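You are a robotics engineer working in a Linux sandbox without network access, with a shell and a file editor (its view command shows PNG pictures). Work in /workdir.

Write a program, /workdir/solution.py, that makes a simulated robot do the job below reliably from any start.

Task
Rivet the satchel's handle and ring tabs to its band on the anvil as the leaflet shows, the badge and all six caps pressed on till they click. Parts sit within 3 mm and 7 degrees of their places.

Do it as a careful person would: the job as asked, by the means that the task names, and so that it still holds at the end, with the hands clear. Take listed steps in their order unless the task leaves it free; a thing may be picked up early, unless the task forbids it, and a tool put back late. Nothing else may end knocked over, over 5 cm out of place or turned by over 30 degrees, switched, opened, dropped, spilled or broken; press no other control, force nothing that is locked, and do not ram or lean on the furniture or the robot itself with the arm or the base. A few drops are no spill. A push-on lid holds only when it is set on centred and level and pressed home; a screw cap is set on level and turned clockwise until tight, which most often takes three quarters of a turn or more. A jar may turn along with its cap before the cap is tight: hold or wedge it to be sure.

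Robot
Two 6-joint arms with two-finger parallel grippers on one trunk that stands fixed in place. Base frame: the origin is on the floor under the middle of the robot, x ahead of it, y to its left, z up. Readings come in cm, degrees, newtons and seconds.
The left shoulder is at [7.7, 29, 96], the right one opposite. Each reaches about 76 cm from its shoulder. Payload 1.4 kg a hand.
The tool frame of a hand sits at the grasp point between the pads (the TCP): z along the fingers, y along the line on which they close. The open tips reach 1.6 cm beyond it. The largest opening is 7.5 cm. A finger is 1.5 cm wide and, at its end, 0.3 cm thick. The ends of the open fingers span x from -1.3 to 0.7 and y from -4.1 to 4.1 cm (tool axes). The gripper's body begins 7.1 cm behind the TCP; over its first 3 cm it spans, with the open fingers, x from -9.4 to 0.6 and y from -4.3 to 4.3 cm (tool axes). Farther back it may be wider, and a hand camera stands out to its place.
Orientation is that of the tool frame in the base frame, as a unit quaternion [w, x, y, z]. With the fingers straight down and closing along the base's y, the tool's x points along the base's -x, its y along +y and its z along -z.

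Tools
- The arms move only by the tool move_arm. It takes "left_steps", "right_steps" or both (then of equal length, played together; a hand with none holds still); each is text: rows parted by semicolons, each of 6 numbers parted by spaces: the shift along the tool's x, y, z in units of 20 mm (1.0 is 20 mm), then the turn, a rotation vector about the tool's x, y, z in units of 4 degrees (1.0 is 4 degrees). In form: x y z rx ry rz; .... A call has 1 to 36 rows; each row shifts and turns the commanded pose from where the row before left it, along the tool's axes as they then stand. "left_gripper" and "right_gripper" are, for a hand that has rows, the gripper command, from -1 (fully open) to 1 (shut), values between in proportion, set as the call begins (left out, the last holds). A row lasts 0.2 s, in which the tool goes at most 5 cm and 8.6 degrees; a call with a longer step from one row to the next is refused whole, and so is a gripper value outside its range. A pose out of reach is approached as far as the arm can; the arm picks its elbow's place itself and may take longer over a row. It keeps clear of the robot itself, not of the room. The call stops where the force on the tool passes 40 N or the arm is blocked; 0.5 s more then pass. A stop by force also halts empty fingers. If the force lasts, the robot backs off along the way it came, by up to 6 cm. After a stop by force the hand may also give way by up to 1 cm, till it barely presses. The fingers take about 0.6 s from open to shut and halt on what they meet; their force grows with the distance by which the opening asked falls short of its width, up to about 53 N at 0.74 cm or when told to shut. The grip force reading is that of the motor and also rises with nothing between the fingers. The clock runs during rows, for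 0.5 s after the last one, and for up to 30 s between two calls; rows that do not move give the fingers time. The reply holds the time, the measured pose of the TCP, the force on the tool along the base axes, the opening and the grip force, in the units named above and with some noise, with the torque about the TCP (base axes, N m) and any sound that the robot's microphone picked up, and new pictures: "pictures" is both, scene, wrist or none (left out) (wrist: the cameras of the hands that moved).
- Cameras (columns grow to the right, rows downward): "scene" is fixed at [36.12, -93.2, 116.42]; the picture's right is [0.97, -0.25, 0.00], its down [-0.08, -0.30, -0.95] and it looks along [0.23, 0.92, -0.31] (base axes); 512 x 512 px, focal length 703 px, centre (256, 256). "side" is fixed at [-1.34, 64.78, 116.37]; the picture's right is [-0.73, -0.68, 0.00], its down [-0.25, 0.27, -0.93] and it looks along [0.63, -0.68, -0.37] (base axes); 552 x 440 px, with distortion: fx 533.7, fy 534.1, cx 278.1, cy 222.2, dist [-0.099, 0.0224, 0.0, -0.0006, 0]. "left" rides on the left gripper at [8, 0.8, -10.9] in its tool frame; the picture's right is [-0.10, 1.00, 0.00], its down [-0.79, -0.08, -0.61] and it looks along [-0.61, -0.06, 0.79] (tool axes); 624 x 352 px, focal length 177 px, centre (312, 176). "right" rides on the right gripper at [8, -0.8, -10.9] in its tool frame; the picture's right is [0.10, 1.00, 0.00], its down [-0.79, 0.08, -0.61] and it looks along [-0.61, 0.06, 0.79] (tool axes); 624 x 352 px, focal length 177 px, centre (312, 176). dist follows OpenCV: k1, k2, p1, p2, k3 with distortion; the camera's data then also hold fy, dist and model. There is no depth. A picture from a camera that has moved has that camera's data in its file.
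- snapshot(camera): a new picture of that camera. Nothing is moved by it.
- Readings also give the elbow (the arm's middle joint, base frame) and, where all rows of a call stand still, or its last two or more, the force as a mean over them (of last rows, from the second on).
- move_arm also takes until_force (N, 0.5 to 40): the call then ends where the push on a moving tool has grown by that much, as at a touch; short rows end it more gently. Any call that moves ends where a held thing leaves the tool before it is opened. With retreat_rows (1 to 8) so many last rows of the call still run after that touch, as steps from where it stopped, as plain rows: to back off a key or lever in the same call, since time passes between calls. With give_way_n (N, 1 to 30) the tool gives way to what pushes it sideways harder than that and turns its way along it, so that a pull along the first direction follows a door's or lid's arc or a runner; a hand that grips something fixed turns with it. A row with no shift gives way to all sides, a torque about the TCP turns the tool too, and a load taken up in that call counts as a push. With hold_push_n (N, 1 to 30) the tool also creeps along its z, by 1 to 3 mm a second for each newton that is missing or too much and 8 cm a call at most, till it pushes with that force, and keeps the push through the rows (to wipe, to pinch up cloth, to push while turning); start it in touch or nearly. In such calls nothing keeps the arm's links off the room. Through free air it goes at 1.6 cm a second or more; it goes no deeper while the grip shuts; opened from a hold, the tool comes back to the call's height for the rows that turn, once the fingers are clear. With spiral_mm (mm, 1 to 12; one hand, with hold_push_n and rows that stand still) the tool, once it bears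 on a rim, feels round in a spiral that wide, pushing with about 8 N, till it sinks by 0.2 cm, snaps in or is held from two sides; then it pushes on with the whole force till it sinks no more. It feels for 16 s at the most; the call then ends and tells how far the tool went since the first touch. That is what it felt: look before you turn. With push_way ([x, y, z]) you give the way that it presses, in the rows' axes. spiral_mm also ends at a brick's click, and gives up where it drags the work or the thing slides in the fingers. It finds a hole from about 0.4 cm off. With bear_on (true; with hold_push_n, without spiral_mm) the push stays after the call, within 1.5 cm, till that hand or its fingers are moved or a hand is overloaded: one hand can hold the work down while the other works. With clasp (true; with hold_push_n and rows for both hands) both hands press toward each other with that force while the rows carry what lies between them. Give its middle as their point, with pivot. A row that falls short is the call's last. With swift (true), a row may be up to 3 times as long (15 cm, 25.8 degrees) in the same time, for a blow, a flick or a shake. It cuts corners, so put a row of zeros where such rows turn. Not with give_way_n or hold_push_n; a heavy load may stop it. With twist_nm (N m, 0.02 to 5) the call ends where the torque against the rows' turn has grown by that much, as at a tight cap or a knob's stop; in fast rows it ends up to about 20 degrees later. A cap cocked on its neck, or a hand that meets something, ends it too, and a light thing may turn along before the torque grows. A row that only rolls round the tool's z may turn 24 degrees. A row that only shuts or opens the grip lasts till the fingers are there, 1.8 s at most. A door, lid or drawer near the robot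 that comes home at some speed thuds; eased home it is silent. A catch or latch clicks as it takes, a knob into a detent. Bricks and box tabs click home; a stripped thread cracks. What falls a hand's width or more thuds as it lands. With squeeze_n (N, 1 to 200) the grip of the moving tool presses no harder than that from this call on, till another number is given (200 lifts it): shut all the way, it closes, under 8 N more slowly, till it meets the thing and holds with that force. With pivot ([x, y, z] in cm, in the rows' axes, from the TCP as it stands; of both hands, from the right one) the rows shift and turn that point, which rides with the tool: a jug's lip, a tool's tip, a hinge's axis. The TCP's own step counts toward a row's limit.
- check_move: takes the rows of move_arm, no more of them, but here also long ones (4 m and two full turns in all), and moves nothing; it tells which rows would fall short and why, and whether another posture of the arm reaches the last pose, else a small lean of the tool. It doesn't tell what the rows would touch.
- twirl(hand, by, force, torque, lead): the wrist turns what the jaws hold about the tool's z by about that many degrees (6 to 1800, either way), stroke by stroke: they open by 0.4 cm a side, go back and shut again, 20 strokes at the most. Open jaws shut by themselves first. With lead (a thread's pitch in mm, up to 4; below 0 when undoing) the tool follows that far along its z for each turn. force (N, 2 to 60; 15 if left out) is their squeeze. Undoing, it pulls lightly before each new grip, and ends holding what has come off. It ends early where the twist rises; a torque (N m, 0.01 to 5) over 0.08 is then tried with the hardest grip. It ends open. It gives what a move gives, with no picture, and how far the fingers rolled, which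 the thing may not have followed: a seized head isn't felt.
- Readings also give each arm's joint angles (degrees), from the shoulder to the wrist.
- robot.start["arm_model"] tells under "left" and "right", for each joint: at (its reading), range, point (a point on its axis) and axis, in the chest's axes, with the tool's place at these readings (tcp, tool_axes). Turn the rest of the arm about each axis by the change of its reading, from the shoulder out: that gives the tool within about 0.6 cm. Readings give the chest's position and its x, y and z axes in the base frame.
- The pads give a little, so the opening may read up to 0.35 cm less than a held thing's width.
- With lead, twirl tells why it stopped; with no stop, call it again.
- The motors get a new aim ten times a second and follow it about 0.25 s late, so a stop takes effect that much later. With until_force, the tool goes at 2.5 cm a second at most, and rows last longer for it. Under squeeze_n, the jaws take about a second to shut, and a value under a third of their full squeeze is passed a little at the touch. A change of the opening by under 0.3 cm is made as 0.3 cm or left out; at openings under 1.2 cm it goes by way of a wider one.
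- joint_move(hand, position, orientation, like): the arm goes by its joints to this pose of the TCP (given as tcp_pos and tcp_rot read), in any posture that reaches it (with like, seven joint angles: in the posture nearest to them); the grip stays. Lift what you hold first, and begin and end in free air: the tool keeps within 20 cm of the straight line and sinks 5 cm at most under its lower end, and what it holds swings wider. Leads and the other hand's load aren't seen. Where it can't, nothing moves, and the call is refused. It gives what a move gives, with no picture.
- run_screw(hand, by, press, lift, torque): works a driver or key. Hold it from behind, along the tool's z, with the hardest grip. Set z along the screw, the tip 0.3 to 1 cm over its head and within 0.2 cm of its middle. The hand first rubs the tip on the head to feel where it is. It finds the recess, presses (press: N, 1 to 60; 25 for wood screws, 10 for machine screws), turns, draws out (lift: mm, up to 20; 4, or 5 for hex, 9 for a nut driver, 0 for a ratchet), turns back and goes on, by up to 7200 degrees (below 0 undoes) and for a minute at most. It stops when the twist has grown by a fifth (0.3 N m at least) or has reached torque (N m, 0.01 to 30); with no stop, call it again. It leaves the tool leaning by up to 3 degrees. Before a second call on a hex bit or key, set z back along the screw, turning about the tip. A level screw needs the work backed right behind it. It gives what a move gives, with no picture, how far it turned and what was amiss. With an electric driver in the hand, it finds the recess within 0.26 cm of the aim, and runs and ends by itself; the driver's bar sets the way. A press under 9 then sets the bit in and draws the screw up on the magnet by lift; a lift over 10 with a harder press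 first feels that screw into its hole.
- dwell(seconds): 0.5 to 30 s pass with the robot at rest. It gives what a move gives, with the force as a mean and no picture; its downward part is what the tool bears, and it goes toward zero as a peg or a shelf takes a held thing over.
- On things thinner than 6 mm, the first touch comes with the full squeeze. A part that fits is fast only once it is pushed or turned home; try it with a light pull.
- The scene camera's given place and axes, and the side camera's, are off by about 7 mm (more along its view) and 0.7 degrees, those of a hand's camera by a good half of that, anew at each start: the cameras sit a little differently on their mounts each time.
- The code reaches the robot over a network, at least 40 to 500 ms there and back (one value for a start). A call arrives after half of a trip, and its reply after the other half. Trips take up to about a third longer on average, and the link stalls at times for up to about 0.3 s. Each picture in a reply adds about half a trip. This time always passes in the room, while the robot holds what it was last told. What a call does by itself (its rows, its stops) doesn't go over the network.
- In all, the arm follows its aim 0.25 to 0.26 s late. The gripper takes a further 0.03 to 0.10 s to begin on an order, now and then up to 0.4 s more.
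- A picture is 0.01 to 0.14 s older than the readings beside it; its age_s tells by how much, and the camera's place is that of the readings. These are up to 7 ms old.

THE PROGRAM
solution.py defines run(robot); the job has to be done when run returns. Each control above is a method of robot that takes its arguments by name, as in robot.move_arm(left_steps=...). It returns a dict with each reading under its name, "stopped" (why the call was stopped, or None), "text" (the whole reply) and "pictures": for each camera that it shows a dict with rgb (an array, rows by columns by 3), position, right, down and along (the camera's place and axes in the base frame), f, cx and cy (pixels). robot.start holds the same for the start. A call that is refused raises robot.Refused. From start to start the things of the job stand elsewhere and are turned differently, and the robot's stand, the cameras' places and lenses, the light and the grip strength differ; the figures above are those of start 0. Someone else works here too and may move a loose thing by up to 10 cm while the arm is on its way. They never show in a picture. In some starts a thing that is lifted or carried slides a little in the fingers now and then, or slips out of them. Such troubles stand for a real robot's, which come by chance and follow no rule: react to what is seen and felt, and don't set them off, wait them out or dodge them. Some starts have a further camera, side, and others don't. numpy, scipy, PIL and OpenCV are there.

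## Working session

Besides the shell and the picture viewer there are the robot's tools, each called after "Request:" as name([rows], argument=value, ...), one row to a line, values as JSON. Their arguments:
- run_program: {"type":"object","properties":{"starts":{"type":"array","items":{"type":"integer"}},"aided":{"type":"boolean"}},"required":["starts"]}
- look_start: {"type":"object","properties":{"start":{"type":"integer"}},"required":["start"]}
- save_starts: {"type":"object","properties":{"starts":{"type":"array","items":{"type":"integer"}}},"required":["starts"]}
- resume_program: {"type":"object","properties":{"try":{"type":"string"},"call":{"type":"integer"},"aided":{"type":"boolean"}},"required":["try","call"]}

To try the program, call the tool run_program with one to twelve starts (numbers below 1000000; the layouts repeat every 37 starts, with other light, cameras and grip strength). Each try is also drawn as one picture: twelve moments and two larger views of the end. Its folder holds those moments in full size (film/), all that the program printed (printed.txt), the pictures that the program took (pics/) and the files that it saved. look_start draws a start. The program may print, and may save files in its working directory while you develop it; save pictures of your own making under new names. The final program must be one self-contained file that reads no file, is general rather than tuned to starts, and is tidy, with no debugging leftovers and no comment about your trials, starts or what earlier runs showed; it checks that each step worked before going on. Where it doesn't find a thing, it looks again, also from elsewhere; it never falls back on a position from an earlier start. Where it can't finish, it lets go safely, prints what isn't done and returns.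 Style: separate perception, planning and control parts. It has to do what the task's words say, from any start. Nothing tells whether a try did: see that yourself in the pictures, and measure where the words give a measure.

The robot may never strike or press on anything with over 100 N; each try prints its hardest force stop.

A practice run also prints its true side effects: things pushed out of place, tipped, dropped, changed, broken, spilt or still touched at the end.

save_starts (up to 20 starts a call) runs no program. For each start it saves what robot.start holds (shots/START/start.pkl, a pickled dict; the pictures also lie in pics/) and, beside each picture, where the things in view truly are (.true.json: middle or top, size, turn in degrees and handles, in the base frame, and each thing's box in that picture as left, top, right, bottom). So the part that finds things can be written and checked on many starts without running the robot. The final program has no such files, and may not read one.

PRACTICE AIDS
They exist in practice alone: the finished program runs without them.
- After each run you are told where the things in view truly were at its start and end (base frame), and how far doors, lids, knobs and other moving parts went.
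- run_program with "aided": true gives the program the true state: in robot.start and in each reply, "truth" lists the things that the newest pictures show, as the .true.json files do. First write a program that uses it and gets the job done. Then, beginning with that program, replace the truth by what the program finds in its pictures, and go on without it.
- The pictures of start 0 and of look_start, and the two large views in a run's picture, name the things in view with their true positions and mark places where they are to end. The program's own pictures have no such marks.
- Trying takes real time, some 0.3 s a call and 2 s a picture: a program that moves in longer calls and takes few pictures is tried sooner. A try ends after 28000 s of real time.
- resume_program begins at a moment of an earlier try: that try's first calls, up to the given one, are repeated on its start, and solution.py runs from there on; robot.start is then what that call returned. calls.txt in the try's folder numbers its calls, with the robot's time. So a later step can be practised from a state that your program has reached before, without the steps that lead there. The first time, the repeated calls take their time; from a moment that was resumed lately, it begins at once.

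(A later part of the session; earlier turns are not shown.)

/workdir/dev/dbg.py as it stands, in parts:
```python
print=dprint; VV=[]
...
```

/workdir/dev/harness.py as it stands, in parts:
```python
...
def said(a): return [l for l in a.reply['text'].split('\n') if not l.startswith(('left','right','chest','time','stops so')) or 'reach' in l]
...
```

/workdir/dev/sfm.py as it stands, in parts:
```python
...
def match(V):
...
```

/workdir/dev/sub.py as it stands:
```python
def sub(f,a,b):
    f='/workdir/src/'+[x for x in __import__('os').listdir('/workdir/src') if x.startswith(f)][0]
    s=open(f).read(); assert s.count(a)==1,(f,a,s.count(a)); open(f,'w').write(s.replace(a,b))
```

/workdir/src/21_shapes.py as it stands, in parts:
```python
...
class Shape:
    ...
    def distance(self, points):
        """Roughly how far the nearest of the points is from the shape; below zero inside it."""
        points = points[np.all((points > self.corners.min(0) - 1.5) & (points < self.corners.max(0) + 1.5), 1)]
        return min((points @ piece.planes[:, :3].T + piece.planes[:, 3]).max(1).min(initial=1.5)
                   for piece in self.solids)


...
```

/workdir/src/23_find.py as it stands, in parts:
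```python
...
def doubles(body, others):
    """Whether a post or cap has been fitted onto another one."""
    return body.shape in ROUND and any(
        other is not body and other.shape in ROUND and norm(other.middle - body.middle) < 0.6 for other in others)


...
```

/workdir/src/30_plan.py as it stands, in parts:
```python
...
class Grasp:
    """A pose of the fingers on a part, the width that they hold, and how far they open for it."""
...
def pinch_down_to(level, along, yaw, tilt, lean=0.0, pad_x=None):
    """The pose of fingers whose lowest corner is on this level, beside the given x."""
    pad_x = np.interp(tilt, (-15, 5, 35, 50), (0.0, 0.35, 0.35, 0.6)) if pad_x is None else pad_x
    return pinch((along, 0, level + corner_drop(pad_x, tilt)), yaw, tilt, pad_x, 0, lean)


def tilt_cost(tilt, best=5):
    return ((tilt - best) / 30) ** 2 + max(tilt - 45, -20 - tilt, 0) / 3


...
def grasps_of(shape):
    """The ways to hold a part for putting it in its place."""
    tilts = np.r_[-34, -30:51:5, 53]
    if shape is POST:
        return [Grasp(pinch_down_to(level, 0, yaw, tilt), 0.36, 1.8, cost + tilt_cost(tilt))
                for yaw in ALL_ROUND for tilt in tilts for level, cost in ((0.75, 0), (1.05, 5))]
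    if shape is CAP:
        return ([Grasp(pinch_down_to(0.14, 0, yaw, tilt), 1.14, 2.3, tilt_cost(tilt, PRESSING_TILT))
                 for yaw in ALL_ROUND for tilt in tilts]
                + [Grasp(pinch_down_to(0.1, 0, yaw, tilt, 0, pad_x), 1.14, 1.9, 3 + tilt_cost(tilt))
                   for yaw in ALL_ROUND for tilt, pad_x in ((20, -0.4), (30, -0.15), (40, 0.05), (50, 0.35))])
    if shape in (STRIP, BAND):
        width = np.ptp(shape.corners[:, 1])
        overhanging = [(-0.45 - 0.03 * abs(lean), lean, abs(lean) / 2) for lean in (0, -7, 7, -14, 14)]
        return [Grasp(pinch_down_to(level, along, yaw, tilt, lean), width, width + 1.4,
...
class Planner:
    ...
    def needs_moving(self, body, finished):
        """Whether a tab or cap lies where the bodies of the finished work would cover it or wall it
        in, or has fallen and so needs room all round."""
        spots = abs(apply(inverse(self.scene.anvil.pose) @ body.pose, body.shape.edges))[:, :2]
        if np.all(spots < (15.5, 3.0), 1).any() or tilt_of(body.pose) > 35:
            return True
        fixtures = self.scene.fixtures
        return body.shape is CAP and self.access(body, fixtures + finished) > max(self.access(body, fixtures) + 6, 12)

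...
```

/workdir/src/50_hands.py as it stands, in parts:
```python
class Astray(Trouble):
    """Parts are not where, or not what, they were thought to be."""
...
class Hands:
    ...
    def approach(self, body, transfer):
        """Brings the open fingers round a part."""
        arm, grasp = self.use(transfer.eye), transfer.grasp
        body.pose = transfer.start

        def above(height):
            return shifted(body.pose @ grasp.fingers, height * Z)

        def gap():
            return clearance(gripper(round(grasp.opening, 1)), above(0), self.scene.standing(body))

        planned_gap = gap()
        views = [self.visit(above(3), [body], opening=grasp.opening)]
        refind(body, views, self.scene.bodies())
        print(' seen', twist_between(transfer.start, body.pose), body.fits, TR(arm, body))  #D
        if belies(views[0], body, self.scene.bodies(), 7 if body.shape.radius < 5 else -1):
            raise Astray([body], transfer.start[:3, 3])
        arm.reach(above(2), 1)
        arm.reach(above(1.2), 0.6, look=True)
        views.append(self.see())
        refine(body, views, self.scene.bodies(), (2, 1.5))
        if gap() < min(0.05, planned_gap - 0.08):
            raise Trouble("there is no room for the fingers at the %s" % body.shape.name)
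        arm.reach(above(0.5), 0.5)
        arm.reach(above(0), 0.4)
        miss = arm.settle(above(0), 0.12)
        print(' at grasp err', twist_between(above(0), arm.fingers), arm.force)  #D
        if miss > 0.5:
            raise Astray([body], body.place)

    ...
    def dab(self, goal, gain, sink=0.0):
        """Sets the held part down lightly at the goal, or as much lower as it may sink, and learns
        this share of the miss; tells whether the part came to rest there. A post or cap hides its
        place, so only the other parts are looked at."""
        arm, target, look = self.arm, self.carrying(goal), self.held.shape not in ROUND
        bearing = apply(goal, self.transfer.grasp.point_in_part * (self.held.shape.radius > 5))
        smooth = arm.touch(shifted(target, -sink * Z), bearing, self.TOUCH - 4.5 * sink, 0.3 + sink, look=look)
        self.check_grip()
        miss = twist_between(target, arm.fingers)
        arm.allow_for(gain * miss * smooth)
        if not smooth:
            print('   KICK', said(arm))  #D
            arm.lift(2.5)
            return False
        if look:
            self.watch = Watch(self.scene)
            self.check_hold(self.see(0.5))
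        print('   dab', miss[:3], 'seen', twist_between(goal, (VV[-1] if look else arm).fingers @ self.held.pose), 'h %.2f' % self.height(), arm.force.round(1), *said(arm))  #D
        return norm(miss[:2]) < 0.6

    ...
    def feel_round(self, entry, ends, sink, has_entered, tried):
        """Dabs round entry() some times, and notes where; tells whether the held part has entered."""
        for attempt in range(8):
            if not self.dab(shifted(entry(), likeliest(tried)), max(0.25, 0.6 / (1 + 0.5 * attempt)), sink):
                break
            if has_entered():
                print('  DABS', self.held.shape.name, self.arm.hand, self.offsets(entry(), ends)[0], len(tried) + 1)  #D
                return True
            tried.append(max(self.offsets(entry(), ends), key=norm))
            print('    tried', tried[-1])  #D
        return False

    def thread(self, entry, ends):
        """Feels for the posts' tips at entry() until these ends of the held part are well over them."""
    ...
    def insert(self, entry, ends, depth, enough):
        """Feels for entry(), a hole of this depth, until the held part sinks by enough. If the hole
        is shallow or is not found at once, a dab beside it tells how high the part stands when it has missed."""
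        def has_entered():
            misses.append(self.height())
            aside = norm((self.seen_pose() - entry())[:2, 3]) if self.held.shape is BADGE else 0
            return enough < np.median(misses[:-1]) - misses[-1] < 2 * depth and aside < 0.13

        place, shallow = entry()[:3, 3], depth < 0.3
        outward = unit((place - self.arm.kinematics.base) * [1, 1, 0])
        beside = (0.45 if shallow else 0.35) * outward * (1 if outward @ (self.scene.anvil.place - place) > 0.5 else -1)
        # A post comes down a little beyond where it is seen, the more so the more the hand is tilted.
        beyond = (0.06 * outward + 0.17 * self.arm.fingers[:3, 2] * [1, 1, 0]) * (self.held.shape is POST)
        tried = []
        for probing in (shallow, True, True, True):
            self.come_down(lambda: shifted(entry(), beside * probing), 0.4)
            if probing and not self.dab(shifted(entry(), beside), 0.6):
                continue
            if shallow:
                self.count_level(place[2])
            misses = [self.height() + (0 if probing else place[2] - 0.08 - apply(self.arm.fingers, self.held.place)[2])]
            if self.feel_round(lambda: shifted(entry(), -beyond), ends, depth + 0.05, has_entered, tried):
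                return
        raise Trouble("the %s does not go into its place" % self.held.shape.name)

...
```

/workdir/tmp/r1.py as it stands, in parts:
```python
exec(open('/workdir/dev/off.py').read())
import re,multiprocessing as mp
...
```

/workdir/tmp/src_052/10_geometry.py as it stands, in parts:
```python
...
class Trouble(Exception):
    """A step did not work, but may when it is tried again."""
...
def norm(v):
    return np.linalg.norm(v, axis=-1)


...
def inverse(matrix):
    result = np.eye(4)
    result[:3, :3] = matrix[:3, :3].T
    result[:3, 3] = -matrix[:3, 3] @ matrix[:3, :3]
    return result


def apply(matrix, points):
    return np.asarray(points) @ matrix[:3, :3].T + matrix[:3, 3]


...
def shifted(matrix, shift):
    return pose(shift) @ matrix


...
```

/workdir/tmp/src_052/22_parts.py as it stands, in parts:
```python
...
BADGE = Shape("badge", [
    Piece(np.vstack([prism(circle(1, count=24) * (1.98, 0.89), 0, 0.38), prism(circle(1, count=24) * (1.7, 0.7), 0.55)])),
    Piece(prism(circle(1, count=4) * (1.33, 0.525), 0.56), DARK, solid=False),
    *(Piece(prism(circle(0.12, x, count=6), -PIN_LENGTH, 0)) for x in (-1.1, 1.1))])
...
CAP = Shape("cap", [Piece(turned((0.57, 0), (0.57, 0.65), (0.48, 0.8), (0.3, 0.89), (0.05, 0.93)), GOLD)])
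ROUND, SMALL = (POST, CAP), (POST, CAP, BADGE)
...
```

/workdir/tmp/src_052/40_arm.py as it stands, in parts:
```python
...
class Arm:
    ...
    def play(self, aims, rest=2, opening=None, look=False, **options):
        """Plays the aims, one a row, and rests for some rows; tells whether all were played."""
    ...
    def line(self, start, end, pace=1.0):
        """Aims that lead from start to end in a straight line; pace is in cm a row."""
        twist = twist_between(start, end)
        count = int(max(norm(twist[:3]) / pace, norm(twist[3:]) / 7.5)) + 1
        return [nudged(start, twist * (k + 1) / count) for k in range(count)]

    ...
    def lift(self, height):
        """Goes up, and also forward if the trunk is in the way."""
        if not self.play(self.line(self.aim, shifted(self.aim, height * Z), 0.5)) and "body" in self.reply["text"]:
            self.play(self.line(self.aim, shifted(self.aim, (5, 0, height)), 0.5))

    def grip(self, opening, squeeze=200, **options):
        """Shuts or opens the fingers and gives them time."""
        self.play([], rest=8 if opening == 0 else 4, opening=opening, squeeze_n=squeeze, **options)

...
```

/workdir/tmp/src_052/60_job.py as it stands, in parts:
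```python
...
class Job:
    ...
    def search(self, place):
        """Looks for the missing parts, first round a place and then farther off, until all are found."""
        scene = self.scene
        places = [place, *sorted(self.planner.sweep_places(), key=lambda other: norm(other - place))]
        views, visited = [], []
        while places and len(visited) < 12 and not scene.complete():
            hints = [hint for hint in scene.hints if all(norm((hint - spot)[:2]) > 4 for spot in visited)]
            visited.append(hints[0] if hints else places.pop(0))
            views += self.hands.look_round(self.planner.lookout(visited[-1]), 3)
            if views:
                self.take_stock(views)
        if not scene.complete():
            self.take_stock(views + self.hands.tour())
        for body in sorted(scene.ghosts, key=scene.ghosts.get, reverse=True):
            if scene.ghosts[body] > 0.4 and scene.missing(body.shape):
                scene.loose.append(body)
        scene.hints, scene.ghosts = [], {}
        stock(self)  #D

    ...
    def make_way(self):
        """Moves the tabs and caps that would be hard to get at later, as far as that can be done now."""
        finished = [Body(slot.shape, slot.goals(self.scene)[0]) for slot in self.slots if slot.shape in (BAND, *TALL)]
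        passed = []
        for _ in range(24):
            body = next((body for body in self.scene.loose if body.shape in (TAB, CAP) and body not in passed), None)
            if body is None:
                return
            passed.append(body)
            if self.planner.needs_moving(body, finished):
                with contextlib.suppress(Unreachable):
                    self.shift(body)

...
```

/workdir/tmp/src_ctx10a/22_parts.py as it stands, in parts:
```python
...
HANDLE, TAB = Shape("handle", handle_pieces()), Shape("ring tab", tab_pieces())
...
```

```bash
cd /workdir && cat > tmp/ed1.py <<'EOF'
import sys; sys.path.insert(0,'/workdir/dev')
from sub import sub
# C
sub('23','''    """Whether a post or cap has been fitted onto another one."""
    return body.shape in ROUND and any(
        other is not body and other.shape in ROUND and norm(other.middle - body.middle) < 0.6 for other in others)
''','''    """Whether a post or cap has been fitted onto another brass part."""
    def overlaps(other):
        if other.shape in ROUND:
            return norm(other.middle - body.middle) < 0.6
        return other.shape in (TAB, BADGE) and other.shape.distance(apply(inverse(other.pose), [body.middle])) < 0.3

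    return body.shape in ROUND and any(overlaps(other) for other in others if other is not body and other.holder is None)
''')
sub('60','scene.ghosts[body] > 0.4','scene.ghosts[body] > 0.5')
# D
sub('60','''        """Moves the tabs and caps that would be hard to get at later, as far as that can be done now."""''','''        """Moves the small parts that would be hard to get at later, as far as that can be done now."""''')
sub('60','''        for _ in range(24):
            body = next((body for body in self.scene.loose if body.shape in (TAB, CAP) and body not in passed), None)''','''        for _ in range(36):
            body = next((body for body in self.scene.loose if body.shape in (TAB, *ROUND) and body not in passed), None)''')
sub('30','''        """Whether a tab or cap lies where''','''        """Whether a tab, post or cap lies where''')
sub('30','''        return [Grasp(pinch_down_to(level, 0, yaw, tilt), 0.36, 1.8, cost + tilt_cost(tilt))
                for yaw in ALL_ROUND for tilt in tilts for level, cost in ((0.75, 0), (1.05, 5))]
''','''        return ([Grasp(pinch_down_to(level, 0, yaw, tilt), 0.36, 1.8, cost + tilt_cost(tilt))
                 for yaw in ALL_ROUND for tilt in tilts for level, cost in ((0.75, 0), (1.05, 5))]
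                + [Grasp(pinch_down_to(0.75, 0, yaw, tilt, 0, 0.52), 0.36, 1.8, 4 + tilt_cost(tilt))
                   for yaw in ALL_ROUND for tilt in range(-10, 11, 5)])
''')
sub('50','''        if gap() < min(0.05, planned_gap - 0.08):
            raise Trouble("there is no room for the fingers at the %s" % body.shape.name)
''','''        if gap() < min(0.05, planned_gap - 0.08):
            print('NO ROOM', gap(), planned_gap)  #D
            raise Astray([body], transfer.start[:3, 3])
''')
# E
sub('40','''    def grip(self, opening''','''    def back_off(self):
        """Takes the fingers off what they lean on. The aim goes too high at first, as friction holds them back."""
        up = shifted(self.aim, 4 * Z)
        self.play([*self.line(self.aim, up, 0.8), *self.line(up, shifted(up, -1.5 * Z), 0.5)])

    def grip(self, opening''')
sub('50','''            print('   KICK', said(arm))  #D
            arm.lift(2.5)
''','''            print('   KICK', said(arm))  #D
''')
sub('50','''            print('    tried', tried[-1])  #D
        return False
''','''            print('    tried', tried[-1])  #D
        self.arm.back_off()
        return False
''')
sub('50','''            if probing and not self.dab(shifted(entry(), beside), 0.6):
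                continue
''','''            if probing and not self.dab(shifted(entry(), beside), 0.6):
                self.arm.back_off()
                continue
''')
EOF
python3 tmp/ed1.py; grep -n "holder" src/20_camera.py | head; sed -n '/^class Body/,/^class /p' src/20_camera.py; grep -n -A12 "def finger_solids" src/*.py; grep -h -A40 "PLAN cap at 9.6" runs/052_start73/dev.txt | grep -E "dab|PLAN|TROUBLE|press|SNAP" | cut -c1-170 | head -80
```

```text
196:        self.holder = None  # the eye of the hand that holds it; the pose is then in the tool frame
234:        outer = view.fingers if body.holder is view.eye else np.eye(4)
244:        return misfit, by_camera * (body.holder is not view.eye), by_body
class Body:
    """A rigid thing: its shape, its pose, and how far that may be from a first guess."""

    def __init__(self, shape, guess, spread=(0,) * 6):
        self.shape = shape
        self.pose = guess.copy()
        self.holder = None  # the eye of the hand that holds it; the pose is then in the tool frame
        self.berth = None  # where it last stood as a loose part
        self.sunk = -np.inf  # the level in its own frame under which a recess hides it
        self.certainty = np.inf  # how well a small part matched, until it has been looked at closely
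        self.expect(spread)

    def expect(self, spread, about=None):
        """Takes the pose as the guess; the spread is along and round the axes of this frame, if one is given."""
        about = pose(self.place) if about is None else about
        lever = np.radians(np.cross(about[:3, 3] - self.place, np.eye(3)))
        moves = np.kron(np.eye(2), about[:3, :3].T) @ np.block([[np.eye(3), lever], [np.zeros((3, 3)), np.eye(3)]])
        self.guess, self.weights = self.pose.copy(), moves.T @ np.diag(np.maximum(spread, 1e-4) ** -2.0) @ moves

    @property
    def place(self):
        return self.pose[:3, 3]

    @property
    def middle(self):
        return apply(self.pose, self.shape.middle)

    @property
    def top(self):
        return apply(self.pose, self.shape.outermost)[:, 2].max()


class Sighting:
src/20_camera.py:77:def finger_solids(opening):
src/20_camera.py-78-    """The two fingers in the tool frame, each as a stack of convex pieces."""
src/20_camera.py-79-    # height above the tip, x of the slanted edge, y of the inner and of the outer face
src/20_camera.py-80-    sections = [(0, -0.52, 0.0, 0.27), (2.64, -2.77, 0.07, 0.75), (5, -5.03, 0.27, 1.74),
src/20_camera.py-81-                (6.4, -9.4, 0.3, 2.1), (8.7, -9.4, 0.3, 2.5)]
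src/20_camera.py-82-    return [np.array([(x, side * (opening / 2 + y), FINGER_END - height)
src/20_camera.py-83-                      for height, edge, *faces in pair for x in (edge, 0.7) for y in faces])
src/20_camera.py-84-            for pair in zip(sections, sections[1:]) for side in (-1, 1)]
src/20_camera.py-85-
src/20_camera.py-86-
src/20_camera.py-87-class View:
src/20_camera.py-88-    """One picture of a hand camera, white-balanced on the table."""
src/20_camera.py-89-
PLAN cap at 9.6 cm from th cap [ 61.1 -12.3  74. ]->[41.8 18.9 77.6] right cost 2.7 tilt 40->40 az 0->45 at [0.3 0.  0.6]
   dab [ 0.04  0.08 -0.21] seen [ 0.06  0.1  -0.21  0.3  -0.48  0.18] h 77.97 [-0.6 -1.3  3.3]
   dab [ 0.03  0.07 -0.21] seen [ 0.06  0.08 -0.21  0.43 -0.7   0.09] h 77.97 [ 0.3 -0.2  3.9]
   dab [-0.02  0.05 -0.23] seen [-0.    0.06 -0.23  0.34 -0.46  0.08] h 77.95 [-0.7 -1.2  3. ]
   dab [-0.02  0.08 -0.2 ] seen [-0.01  0.09 -0.2   0.22 -0.35 -0.02] h 77.98 [-0.7 -1.3  2.8]
   dab [-0.06  0.09 -0.19] seen [-0.05  0.1  -0.19  0.32 -0.31  0.02] h 77.99 [-0.6 -0.   2.6]
   dab [-0.1  0.1 -0.2] seen [-0.08  0.11 -0.2   0.47 -0.41  0.13] h 77.98 [ 0.1 -0.5  2.8]
   dab [-0.1   0.09 -0.2 ] seen [-0.09  0.11 -0.2   0.47 -0.41  0.12] h 77.98 [ 0.1 -0.1  3.1]
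   dab [-0.08  0.07 -0.21] seen [-0.06  0.08 -0.21  0.41 -0.55  0.1 ] h 77.97 [-0.3 -0.3  3.2]
   dab [-0.63 -0.66 -0.42] seen [-0.68 -0.7  -0.44 -1.24  1.37  0.33] h 77.80 [-0.7 -0.8  2.7]
   dab [-0.47 -0.22 -0.36] seen [-0.49 -0.25 -0.37 -0.89  0.68  0.21] h 77.85 [-0.6 -0.6  4.1]
   dab [-0.07  0.13 -0.27] seen [-0.07  0.11 -0.27 -0.59  0.03  0.1 ] h 77.95 [-0.6  0.2  3.2]
   dab [0.36 0.27 0.07] seen [ 0.39  0.28  0.08  0.36 -0.77 -0.17] h 78.31 [-0.7 -1.   2.4]
   dab [0.3  0.14 0.05] seen [ 0.33  0.16  0.05  0.39 -0.87 -0.23] h 78.28 [-0.7 -1.3  3.5]
   dab [0.17 0.06 0.02] seen [ 0.19  0.06  0.02  0.23 -0.55 -0.12] h 78.25 [-0.6 -0.4  2.6]
   dab [0.27 0.07 0.03] seen [ 0.3   0.1   0.04  0.8  -1.1  -0.41] h 78.27 [0.6 0.8 3.3]
   dab [ 0.07 -0.1   0.03] seen [ 0.09 -0.1   0.04  0.05 -0.51 -0.1 ] h 78.26 [-0.6 -1.   2.6]
PLAN cap at 9.6 cm from th cap [ 60.9 -12.6  74. ]->[41.8 18.9 77.6] right cost 2.5 tilt 45->45 az 0->75 at [0.4 0.  0.6]
   dab [ 0.09  0.31 -0.19] seen [ 0.11  0.34 -0.18  0.8  -0.62  0.12] h 77.98 [-0.9 -1.   2.4]
   dab [-0.07  0.22 -0.19] seen [-0.06  0.26 -0.18  1.04 -0.58  0.25] h 77.98 [-0.6 -0.8  3. ]
   dab [-0.08  0.15 -0.16] seen [-0.06  0.18 -0.16  0.66 -0.35  0.09] h 78.00 [ 0.1 -0.1  2.3]
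   dab [-0.1   0.13 -0.16] seen [-0.08  0.17 -0.15  0.99 -0.62  0.2 ] h 78.01 [-0.6 -0.3  2.8]
   dab [-0.02  0.14 -0.16] seen [ 0.    0.18 -0.15  1.05 -0.7   0.17] h 78.01 [0.8 0.4 3. ]
   dab [-0.05 -0.03 -0.18] seen [-0.03 -0.01 -0.17  0.62 -0.65 -0.04] h 77.99 [-0.5 -0.6  2.2]
   dab [ 0.   0.1 -0.2] seen [ 0.03  0.13 -0.18  0.88 -0.77 -0.1 ] h 77.98 [1.  0.6 2.6]
   dab [-0.04 -0.   -0.18] seen [-0.03  0.01 -0.18  0.49 -0.48  0.05] h 77.98 [-0.5 -0.4  3. ]
   dab [-0.11 -0.25 -0.09] seen [-0.12 -0.27 -0.1  -0.61  0.25 -0.14] h 77.93 [-1.1 -0.8  3.3]
   dab [ 0.03  0.04 -0.22] seen [ 0.03  0.03 -0.22 -0.14 -0.03 -0.08] h 77.81 [-0.5 -0.6  2.2]
   dab [-0.01 -0.07 -0.25] seen [-0.01 -0.08 -0.25 -0.31 -0.04  0.01] h 77.78 [-0.8 -0.7  3.2]
   dab [ 0.21 -0.07 -0.24] seen [ 0.22 -0.07 -0.25 -0.16 -0.12 -0.39] h 77.78 [-0.2  0.   3.6]
   dab [ 0.13 -0.18 -0.25] seen [ 0.13 -0.2  -0.26 -0.4  -0.04 -0.33] h 77.77 [ 0.1 -0.5  2.6]
   dab [ 0.09 -0.14 -0.24] seen [ 0.09 -0.16 -0.25 -0.64  0.04 -0.22] h 77.78 [-0.4 -0.6  2.4]
   dab [ 0.04 -0.09 -0.23] seen [ 0.04 -0.1  -0.23 -0.32 -0.04 -0.15] h 77.79 [-0.1  0.4  3. ]
   dab [ 0.11  0.04 -0.25] seen [ 0.12  0.03 -0.26 -0.23 -0.16 -0.11] h 77.77 [ 0.1 -0.1  3.5]
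PLAN cap at 9.6 cm from th cap [ 63.5 -11.4  74.1]->[41.8 18.9 77.6] right cost 10.9 tilt 45->45 az -15->15 at [ 0.4 -0.1  0.6]
   dab [ 0.05  0.09 -0.6 ] seen [ 0.06  0.1  -0.6   0.16 -0.42  0.15] h 77.57 [ 0.  -0.2  0.9]
   press 20 [ 0.13  0.   -0.1 ] [0.4  0.94 2.5 ] []
   press 25 [ 0.2  -0.01 -0.1 ] [0.07 0.24 2.51] []
   press 29 [ 0.35  0.05 -0.09] [-1.1 -2.2  0.4] ['stopped in row 12 (right hand): the arm was blocked; the commanded pose is now the measured one']
  SNAPHELD cap False 29 tilt 45 r 60 w 0.81 [ 0.35  0.05 -0.09  0.78 -1.53 -0.33]
TROUBLE the cap does not snap on call 778
PLAN cap at 9.6 cm from th cap [25.8 -0.5 74. ]->[41.8 18.9 77.6] left cost 0.7 tilt 10->10 az -60->-90 at [ 0.2 -0.3  0.3]
   dab [-0.15  0.09 -0.64] seen [-0.16  0.09 -0.64 -0.08  0.19  0.23] h 77.33 [ 0.9 -0.2  1. ]
   press 20 [ 0.   -0.04 -0.05] [-0.34  0.1   3.58] []
   press 25 [ 0.02 -0.02 -0.03] [ 0.93 -0.23  2.67] []
   press 29 [ 0.02 -0.04 -0.03] [ 0.92 -0.29  2.79] []
   press 33 [ 0.02 -0.06 -0.04] [ 0.31 -0.26  4.33] []
   press 36 [ 0.03 -0.01 -0.04] [-0.12  0.15  2.84] []
   press 39 [ 0.01 -0.07 -0.03] [ 0.3  -0.07  3.29] []
  SNAPHELD cap False 39 tilt 10 r 37 w 1.09 [ 0.01 -0.07 -0.03 -0.17  0.18 -0.11]
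TROUBLE the cap does not snap on call 852
PLAN cap at 9.6 cm from th cap [25.9 -0.4 74. ]->[41.8 18.9 77.6] left cost 0.9 tilt 5->5 az -60->90 at [ 0.2 -0.3  0.2]
   dab [-0.16  0.15 -0.64] seen [-0.17  0.17 -0.64  0.48  0.41  0.22] h 77.33 [-0.5  0.1  1.1]
   press 20 [ 0.02 -0.02 -0.08] [0.26 0.48 3.09] []
   press 25 [ 0.01 -0.03 -0.07] [0.29 0.24 2.44] []
   press 29 [ 0.02 -0.02 -0.07] [-0.18  0.45  2.77] []
   press 33 [ 0.01 -0.04 -0.07] [-0.33  0.88  3.39] []
   press 36 [-0.   -0.05 -0.07] [-0.39  0.9   3.11] []
   press 39 [ 0.   -0.04 -0.07] [-0.83  0.96  2.87] []
  SNAPHELD cap False 39 tilt 5 r 37 w 1.09 [ 0.   -0.04 -0.07  0.09  0.23  0.13]
TROUBLE the cap does not snap on call 894
PLAN cap at 9.6 cm from th cap [25.8 -0.4 74. ]->[41.8 18.9 77.6] left cost 0.7 tilt 5->5 az -60->-120 at [ 0.2 -0.3  0.2]
   dab [-0.17  0.1  -0.69] seen [-0.18  0.1  -0.69 -0.07  0.4   0.3 ] h 77.31 [ 0.2 -0.2  0.8]
   press 20 [ 0.03 -0.05 -0.02] [0.29 0.08 2.86] []
   press 25 [ 0.05 -0.01 -0.03] [ 0.19 -0.59  3.04] []
   press 29 [ 0.03 -0.03 -0.03] [-0.07  0.02  1.99] []
   press 33 [ 0.04 -0.03 -0.04] [-0.42 -0.01  2.8 ] []
   press 36 [ 0.05 -0.01 -0.05] [-1.   -0.26  2.88] []
   press 39 [ 0.07  0.01 -0.03] [ 0.27 -0.41  3.05] []
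  SNAPHELD cap False 39 tilt 5 r 37 w 1.09 [ 0.07  0.01 -0.03 -0.1  -0.05 -0.1 ]
TROUBLE the cap does not snap on call 936
PLAN cap at 9.6 cm from th cap [25.7 -0.3 74. ]->[41.8 18.9 77.6] left cost 0.7 tilt 5->5 az -60->30 at [ 0.2 -0.3  0.2]
   dab [-0.13  0.08 -0.67] seen [-0.14  0.08 -0.66  0.09  0.23  0.3 ] h 77.33 [-0.8  0.5  1. ]
   press 20 [-0.   -0.02 -0.05] [-0.85  0.37  2.45] []
   press 25 [-0.02 -0.03 -0.07] [-0.71  0.33  1.49] []
   press 29 [-0.01 -0.05 -0.07] [-0.67 -0.05  1.77] []
   press 33 [-0.01 -0.05 -0.08] [-0.31  0.23  1.68] []
   press 36 [-0.01 -0.05 -0.08] [-1.13  0.25  2.36] []
   press 39 [-0.01 -0.03 -0.07] [-0.63  0.17  2.3 ] []
  SNAPHELD cap False 39 tilt 5 r 37 w 1.09 [-0.01 -0.03 -0.07 -0.06  0.22 -0.01]
```

```bash
cd /workdir && cat > tmp/caps3.py <<'EOF'
import re,glob,sys,collections
import numpy as np
rows=[]
for f in sorted(glob.glob('/workdir/runs/0[45]*/dev.txt')):
    run=f.split('/')[-2]
    if int(run[:3])<45: continue
    cur=None
    for l in open(f):
        m=re.match(r'PLAN cap at (\S+) cm.*?(left|right) cost (\S+) tilt (\d+)->(\d+) az (\S+)->(\S+)',l)
        if l.startswith(('PLAN','RELAY')): cur=None
        if m:
            cur=dict(run=run,slot=float(m[1]),tilt=int(m[5]),res='',h=[]); rows.append(cur)
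        elif cur is not None:
            if l.startswith('   dab'): cur['h'].append(float(l.split('[')[1].split(']')[0].split()[2]))
            if 'SNAPHELD' in l: cur['res']+=' '.join(l.split()[2:4])
            if l.startswith('TROUBLE'): cur['res']+=' T'; cur=None
print('first ok',sorted(r['h'][0] for r in rows if len(r['h'])==1 and r['res'].startswith('True')))
for r in rows:
    if len(r['h'])>1: print(r['run'],r['slot'],r['tilt'],r['res'],' '.join('%d'%round(100*h) for h in r['h']))
EOF
python3 tmp/caps3.py
```

```text
first ok [-0.65, -0.61, -0.6, -0.58, -0.58, -0.57, -0.57, -0.56, -0.56, -0.55, -0.54, -0.54, -0.53, -0.53, -0.53, -0.53, -0.52, -0.52, -0.52, -0.52, -0.51, -0.51, -0.51, -0.51, -0.51, -0.51, -0.51, -0.5, -0.5, -0.5, -0.5, -0.5, -0.5, -0.49, -0.49, -0.49, -0.49, -0.48, -0.48, -0.48, -0.48, -0.48, -0.48, -0.48, -0.48, -0.48, -0.48, -0.47, -0.47, -0.47, -0.47, -0.46, -0.46, -0.45, -0.45, -0.45, -0.45, -0.45, -0.45, -0.44, -0.44, -0.44, -0.44, -0.44, -0.43, -0.43, -0.42, -0.42, -0.42, -0.42, -0.42, -0.42, -0.42, -0.41, -0.41, -0.4, -0.4, -0.4, -0.4, -0.39, -0.39, -0.39, -0.38, -0.38, -0.38, -0.37, -0.37, -0.31, -0.27]
045_start13 9.6 5 True 20 -17 -46
045_start13 7.5 30 True 29 -1 -2 -31
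045_start13 -12.1 5 True 25 -1 -35
045_start6 -7.5 30 True 20 -8 -44
045_start9 -7.5 35 True 25 -6 -36
045_start9 -9.6 45 True 36 -7 -40
046_start37 12.1 45 True 25 -2 -28
047_start81 -7.5 30 True 29 -3 -6 -5 -7 -32
048_start51 -7.5 30 True 29 -14 -45
048_start54 -12.1 35 True 20 -6 -42
048_start55 7.5 20 True 29 -6 -5 -5 -9 -5 -7 -5 -6 -12 -13 -11 -13 -13 -9 -11 -8 -6 -5 -41
048_start56 9.6 25 True 29 -4 -3 -39
048_start56 -7.5 15 True 20 -18 -54
048_start56 -9.6 30 True 29 -7 -36
048_start56 -12.1 35 True 29 3 -2 -11 -12 -15 -17 -15 -17 -18 -31
048_start57 -9.6 30 True 29 -4 -9 -6 -6 -35
048_start57 -12.1 35 True 20 -6 -4 -7 -4 -8 -6 -9 -43
048_start59 12.1 15 True 20 -18 -19 -19 -18 -17 -16 -18 -18 -18 -53
048_start59 9.6 10  T 8 7 7 3 4 7 7 6 1 -5 0 -1 -2 1 -2 1 0 -5 -2 0 -1 -2 -7 -6 0 -2 -1 -3 -1 1 -2 1
048_start59 -7.5 10 True 20 -14 -16 -52
048_start59 -9.6 40 False 39 -3 -3 -17 -8 -15 -10 -12 -21 -6 -14 -7 -8 -21 -7 -12 -16 -7 -17 -6 -7 -22 -9 -18 -20 -1 -20
048_start59 -9.6 30  0 5 2 -1 -8 -4 -6 -8 4 -2 -2 1 -13 -6 -8 -5 -4 -34
049_start119 -12.1 10 True 20 -24 -58
049_start123 12.1 10 True 25 -13 -14 -12 -47
049_start123 -9.6 25 True 33 -5 -7 -11 -9 -7 -8 -9 -11 -42
049_start76 7.5 15 True 20 -12 -14 -11 -11 -14 -11 -13 -15 -11 -12 -43
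049_start85 -9.6 5 True 20 -25 -22 -22 -22 -56
049_start85 -12.1 45 True 20 -2 -4 -5 -7 -41
050_start61 12.1 5 True 25 -23 -23 -59
050_start61 -12.1 10 True 20 -2 -39
050_start61 -7.5 5 True 25 -6 -7 -4 -4 -7 -6 -41
050_start63 12.1 5 True 33 -23 -22 -25 -25 -25 -27 -22 -24 -58
050_start64 -12.1 5 True 33 3 5 1 3 2 -32
050_start64 -9.6 25 True 29 -14 -49
052_start73 -9.6 20 True 20 -2 -4 -5 -4 -4 -3 -4 -36
052_start73 -7.5 25 True 20 -4 -10 -7 -7 -4 -5 -5 -6 -7 -5 -5 -43
052_start73 9.6 40  T -21 -21 -23 -20 -19 -20 -20 -21 -42 -36 -27 7 5 2 3 3 1 0 -42 3 -37 -13 11 -21 -23 -26 -23
052_start73 9.6 45 False 33 T -19 -19 -16 -16 -16 -18 -20 -18 -9 -22 -25 -24 -25 -24 -23 -25 -24 -23 -25 -58
052_start74 12.1 20 True 36 -19 -19 -54
052_start74 -12.1 10 True 20 -6 -10 -10 -10 -8 -8 -44
052_start74 -9.6 25 True 20 -8 -8 -8 -10 -11 -11 -42
```

```bash
cd /workdir && ls runs/052_start73 | head -20; cat runs/052_start73/printed.txt | tail -20; tail -30 runs/052_start73/calls.txt | cut -c1-150 | tail -5; cat tmp/e2.py; ls runs/052_start73/v | tail -60 | tr '\n' ' '
```

```text
calls.txt
dev.txt
end.pkl
film
film.png
log.txt
pics
printed.txt
solution.py
survey.pkl
v
994 2815.1 s check_move
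995 2823.0 s move_arm
996 2826.1 s move_arm
997 2829.6 s move_arm
998 2835.4 s move_arm
# zoomed views at a place: RUN x y z ext calls...
exec(open('/workdir/dev/off.py').read())
run=sys.argv[1]; p=np.array(sys.argv[2:5],float); ext=float(sys.argv[5]); ims=[]
for n in sys.argv[6:]:
    S=load('/workdir/runs/%s/v/%04d.pkl'%(run,int(n))); v=S['v']
    im=facing(v,p,ext,ext/180).copy(); cv2.drawMarker(im,(180,180),(255,0,0),0,8)
    ims.append(label(im,'%s %s %s'%(run[-2:],n,v.eye.hand)))
out(tile(ims,4))
0758.pkl 0760.pkl 0763.pkl 0765.pkl 0768.pkl 0770.pkl 0773.pkl 0781.pkl 0784.pkl 0792.pkl 0794.pkl 0797.pkl 0800.pkl 0802.pkl 0812.pkl 0815.pkl 0818.pkl 0826.pkl 0828.pkl 0831.pkl 0834.pkl 0836.pkl 0839.pkl 0841.pkl 0844.pkl 0855.pkl 0858.pkl 0865.pkl 0867.pkl 0870.pkl 0873.pkl 0875.pkl 0880.pkl 0883.pkl 0886.pkl 0898.pkl 0901.pkl 0909.pkl 0911.pkl 0914.pkl 0917.pkl 0919.pkl 0923.pkl 0925.pkl 0928.pkl 0939.pkl 0942.pkl 0949.pkl 0951.pkl 0954.pkl 0957.pkl 0959.pkl 0963.pkl 0965.pkl 0968.pkl 0979.pkl 0982.pkl 0991.pkl 0993.pkl 0996.pkl 
```

```bash
cd /workdir && grep -nE "TROUBLE|SNAP|STEP DONE|KICK" runs/052_start73/dev.txt | tail -22 | cut -c1-160; ls runs/052_start73/v | tr '\n' ' ' | fold -w 2000 | sed 's/.pkl//g' | tr ' ' '\n' | awk '$1>640 && $1<850' | tr '\n' ' '; python3 tmp/e2.py 052_start73 41.8 18.9 77.3 4 $(ls runs/052_start73/v | sed 's/.pkl//' | awk '($1>690 && $1<712)||($1>724&&$1<735)||($1>768&&$1<785)||($1>840&&$1<846)||$1==886||$1==968' | head -12)
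```

```text
302:  SNAPHELD cap True 20 tilt 16 r 45 w 1.09 [-0.   -0.01 -0.12 -0.09  0.07  0.06]
304:STEP DONE the cap at -12.1 cm from the anvil's middle call 530 real 1499
333:  SNAPHELD cap True 20 tilt 21 r 47 w 1.09 [-0.02  0.08 -0.1  -0.05 -0.37 -0.14]
335:STEP DONE the cap at -9.6 cm from the anvil's middle call 557 real 1720
372:  SNAPHELD cap True 20 tilt 25 r 45 w 1.12 [ 0.    0.02 -0.09  0.11  0.05 -0.03]
374:STEP DONE the cap at -7.5 cm from the anvil's middle call 591 real 1923
392:  SNAPHELD cap True 33 tilt 20 r 38 w 1.09 [-0.02 -0.07 -0.14 -0.5   0.03 -0.01]
394:STEP DONE the cap at 7.5 cm from the anvil's middle call 622 real 2027
459:TROUBLE the cap does not go into its place call 675
517:  SNAPHELD cap False 33 tilt 44 r 60 w 1.08 [ 0.26  0.48  0.57  1.95 -1.03  0.45]
518:TROUBLE the cap does not snap on call 740
521:TROUBLE a cap is not where it should be call 746
541:  SNAPHELD cap False 29 tilt 45 r 60 w 0.81 [ 0.35  0.05 -0.09  0.78 -1.53 -0.33]
542:TROUBLE the cap does not snap on call 778
575:  SNAPHELD cap False 39 tilt 10 r 37 w 1.09 [ 0.01 -0.07 -0.03 -0.17  0.18 -0.11]
576:TROUBLE the cap does not snap on call 852
598:  SNAPHELD cap False 39 tilt 5 r 37 w 1.09 [ 0.   -0.04 -0.07  0.09  0.23  0.13]
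599:TROUBLE the cap does not snap on call 894
621:  SNAPHELD cap False 39 tilt 5 r 37 w 1.09 [ 0.07  0.01 -0.03 -0.1  -0.05 -0.1 ]
622:TROUBLE the cap does not snap on call 936
644:  SNAPHELD cap False 39 tilt 5 r 37 w 1.09 [-0.01 -0.03 -0.07 -0.06  0.22 -0.01]
645:TROUBLE the cap does not snap on call 976
0647 0652 0665 0678 0681 0690 0692 0694 0697 0699 0702 0704 0707 0719 0732 0743 0746 0750 0752 0754 0756 0758 0760 0763 0765 0768 0770 0773 0781 0784 0792 0794 0797 0802 0812 0815 0818 0826 0828 0831 0834 0836 0839 0841 0844 
```

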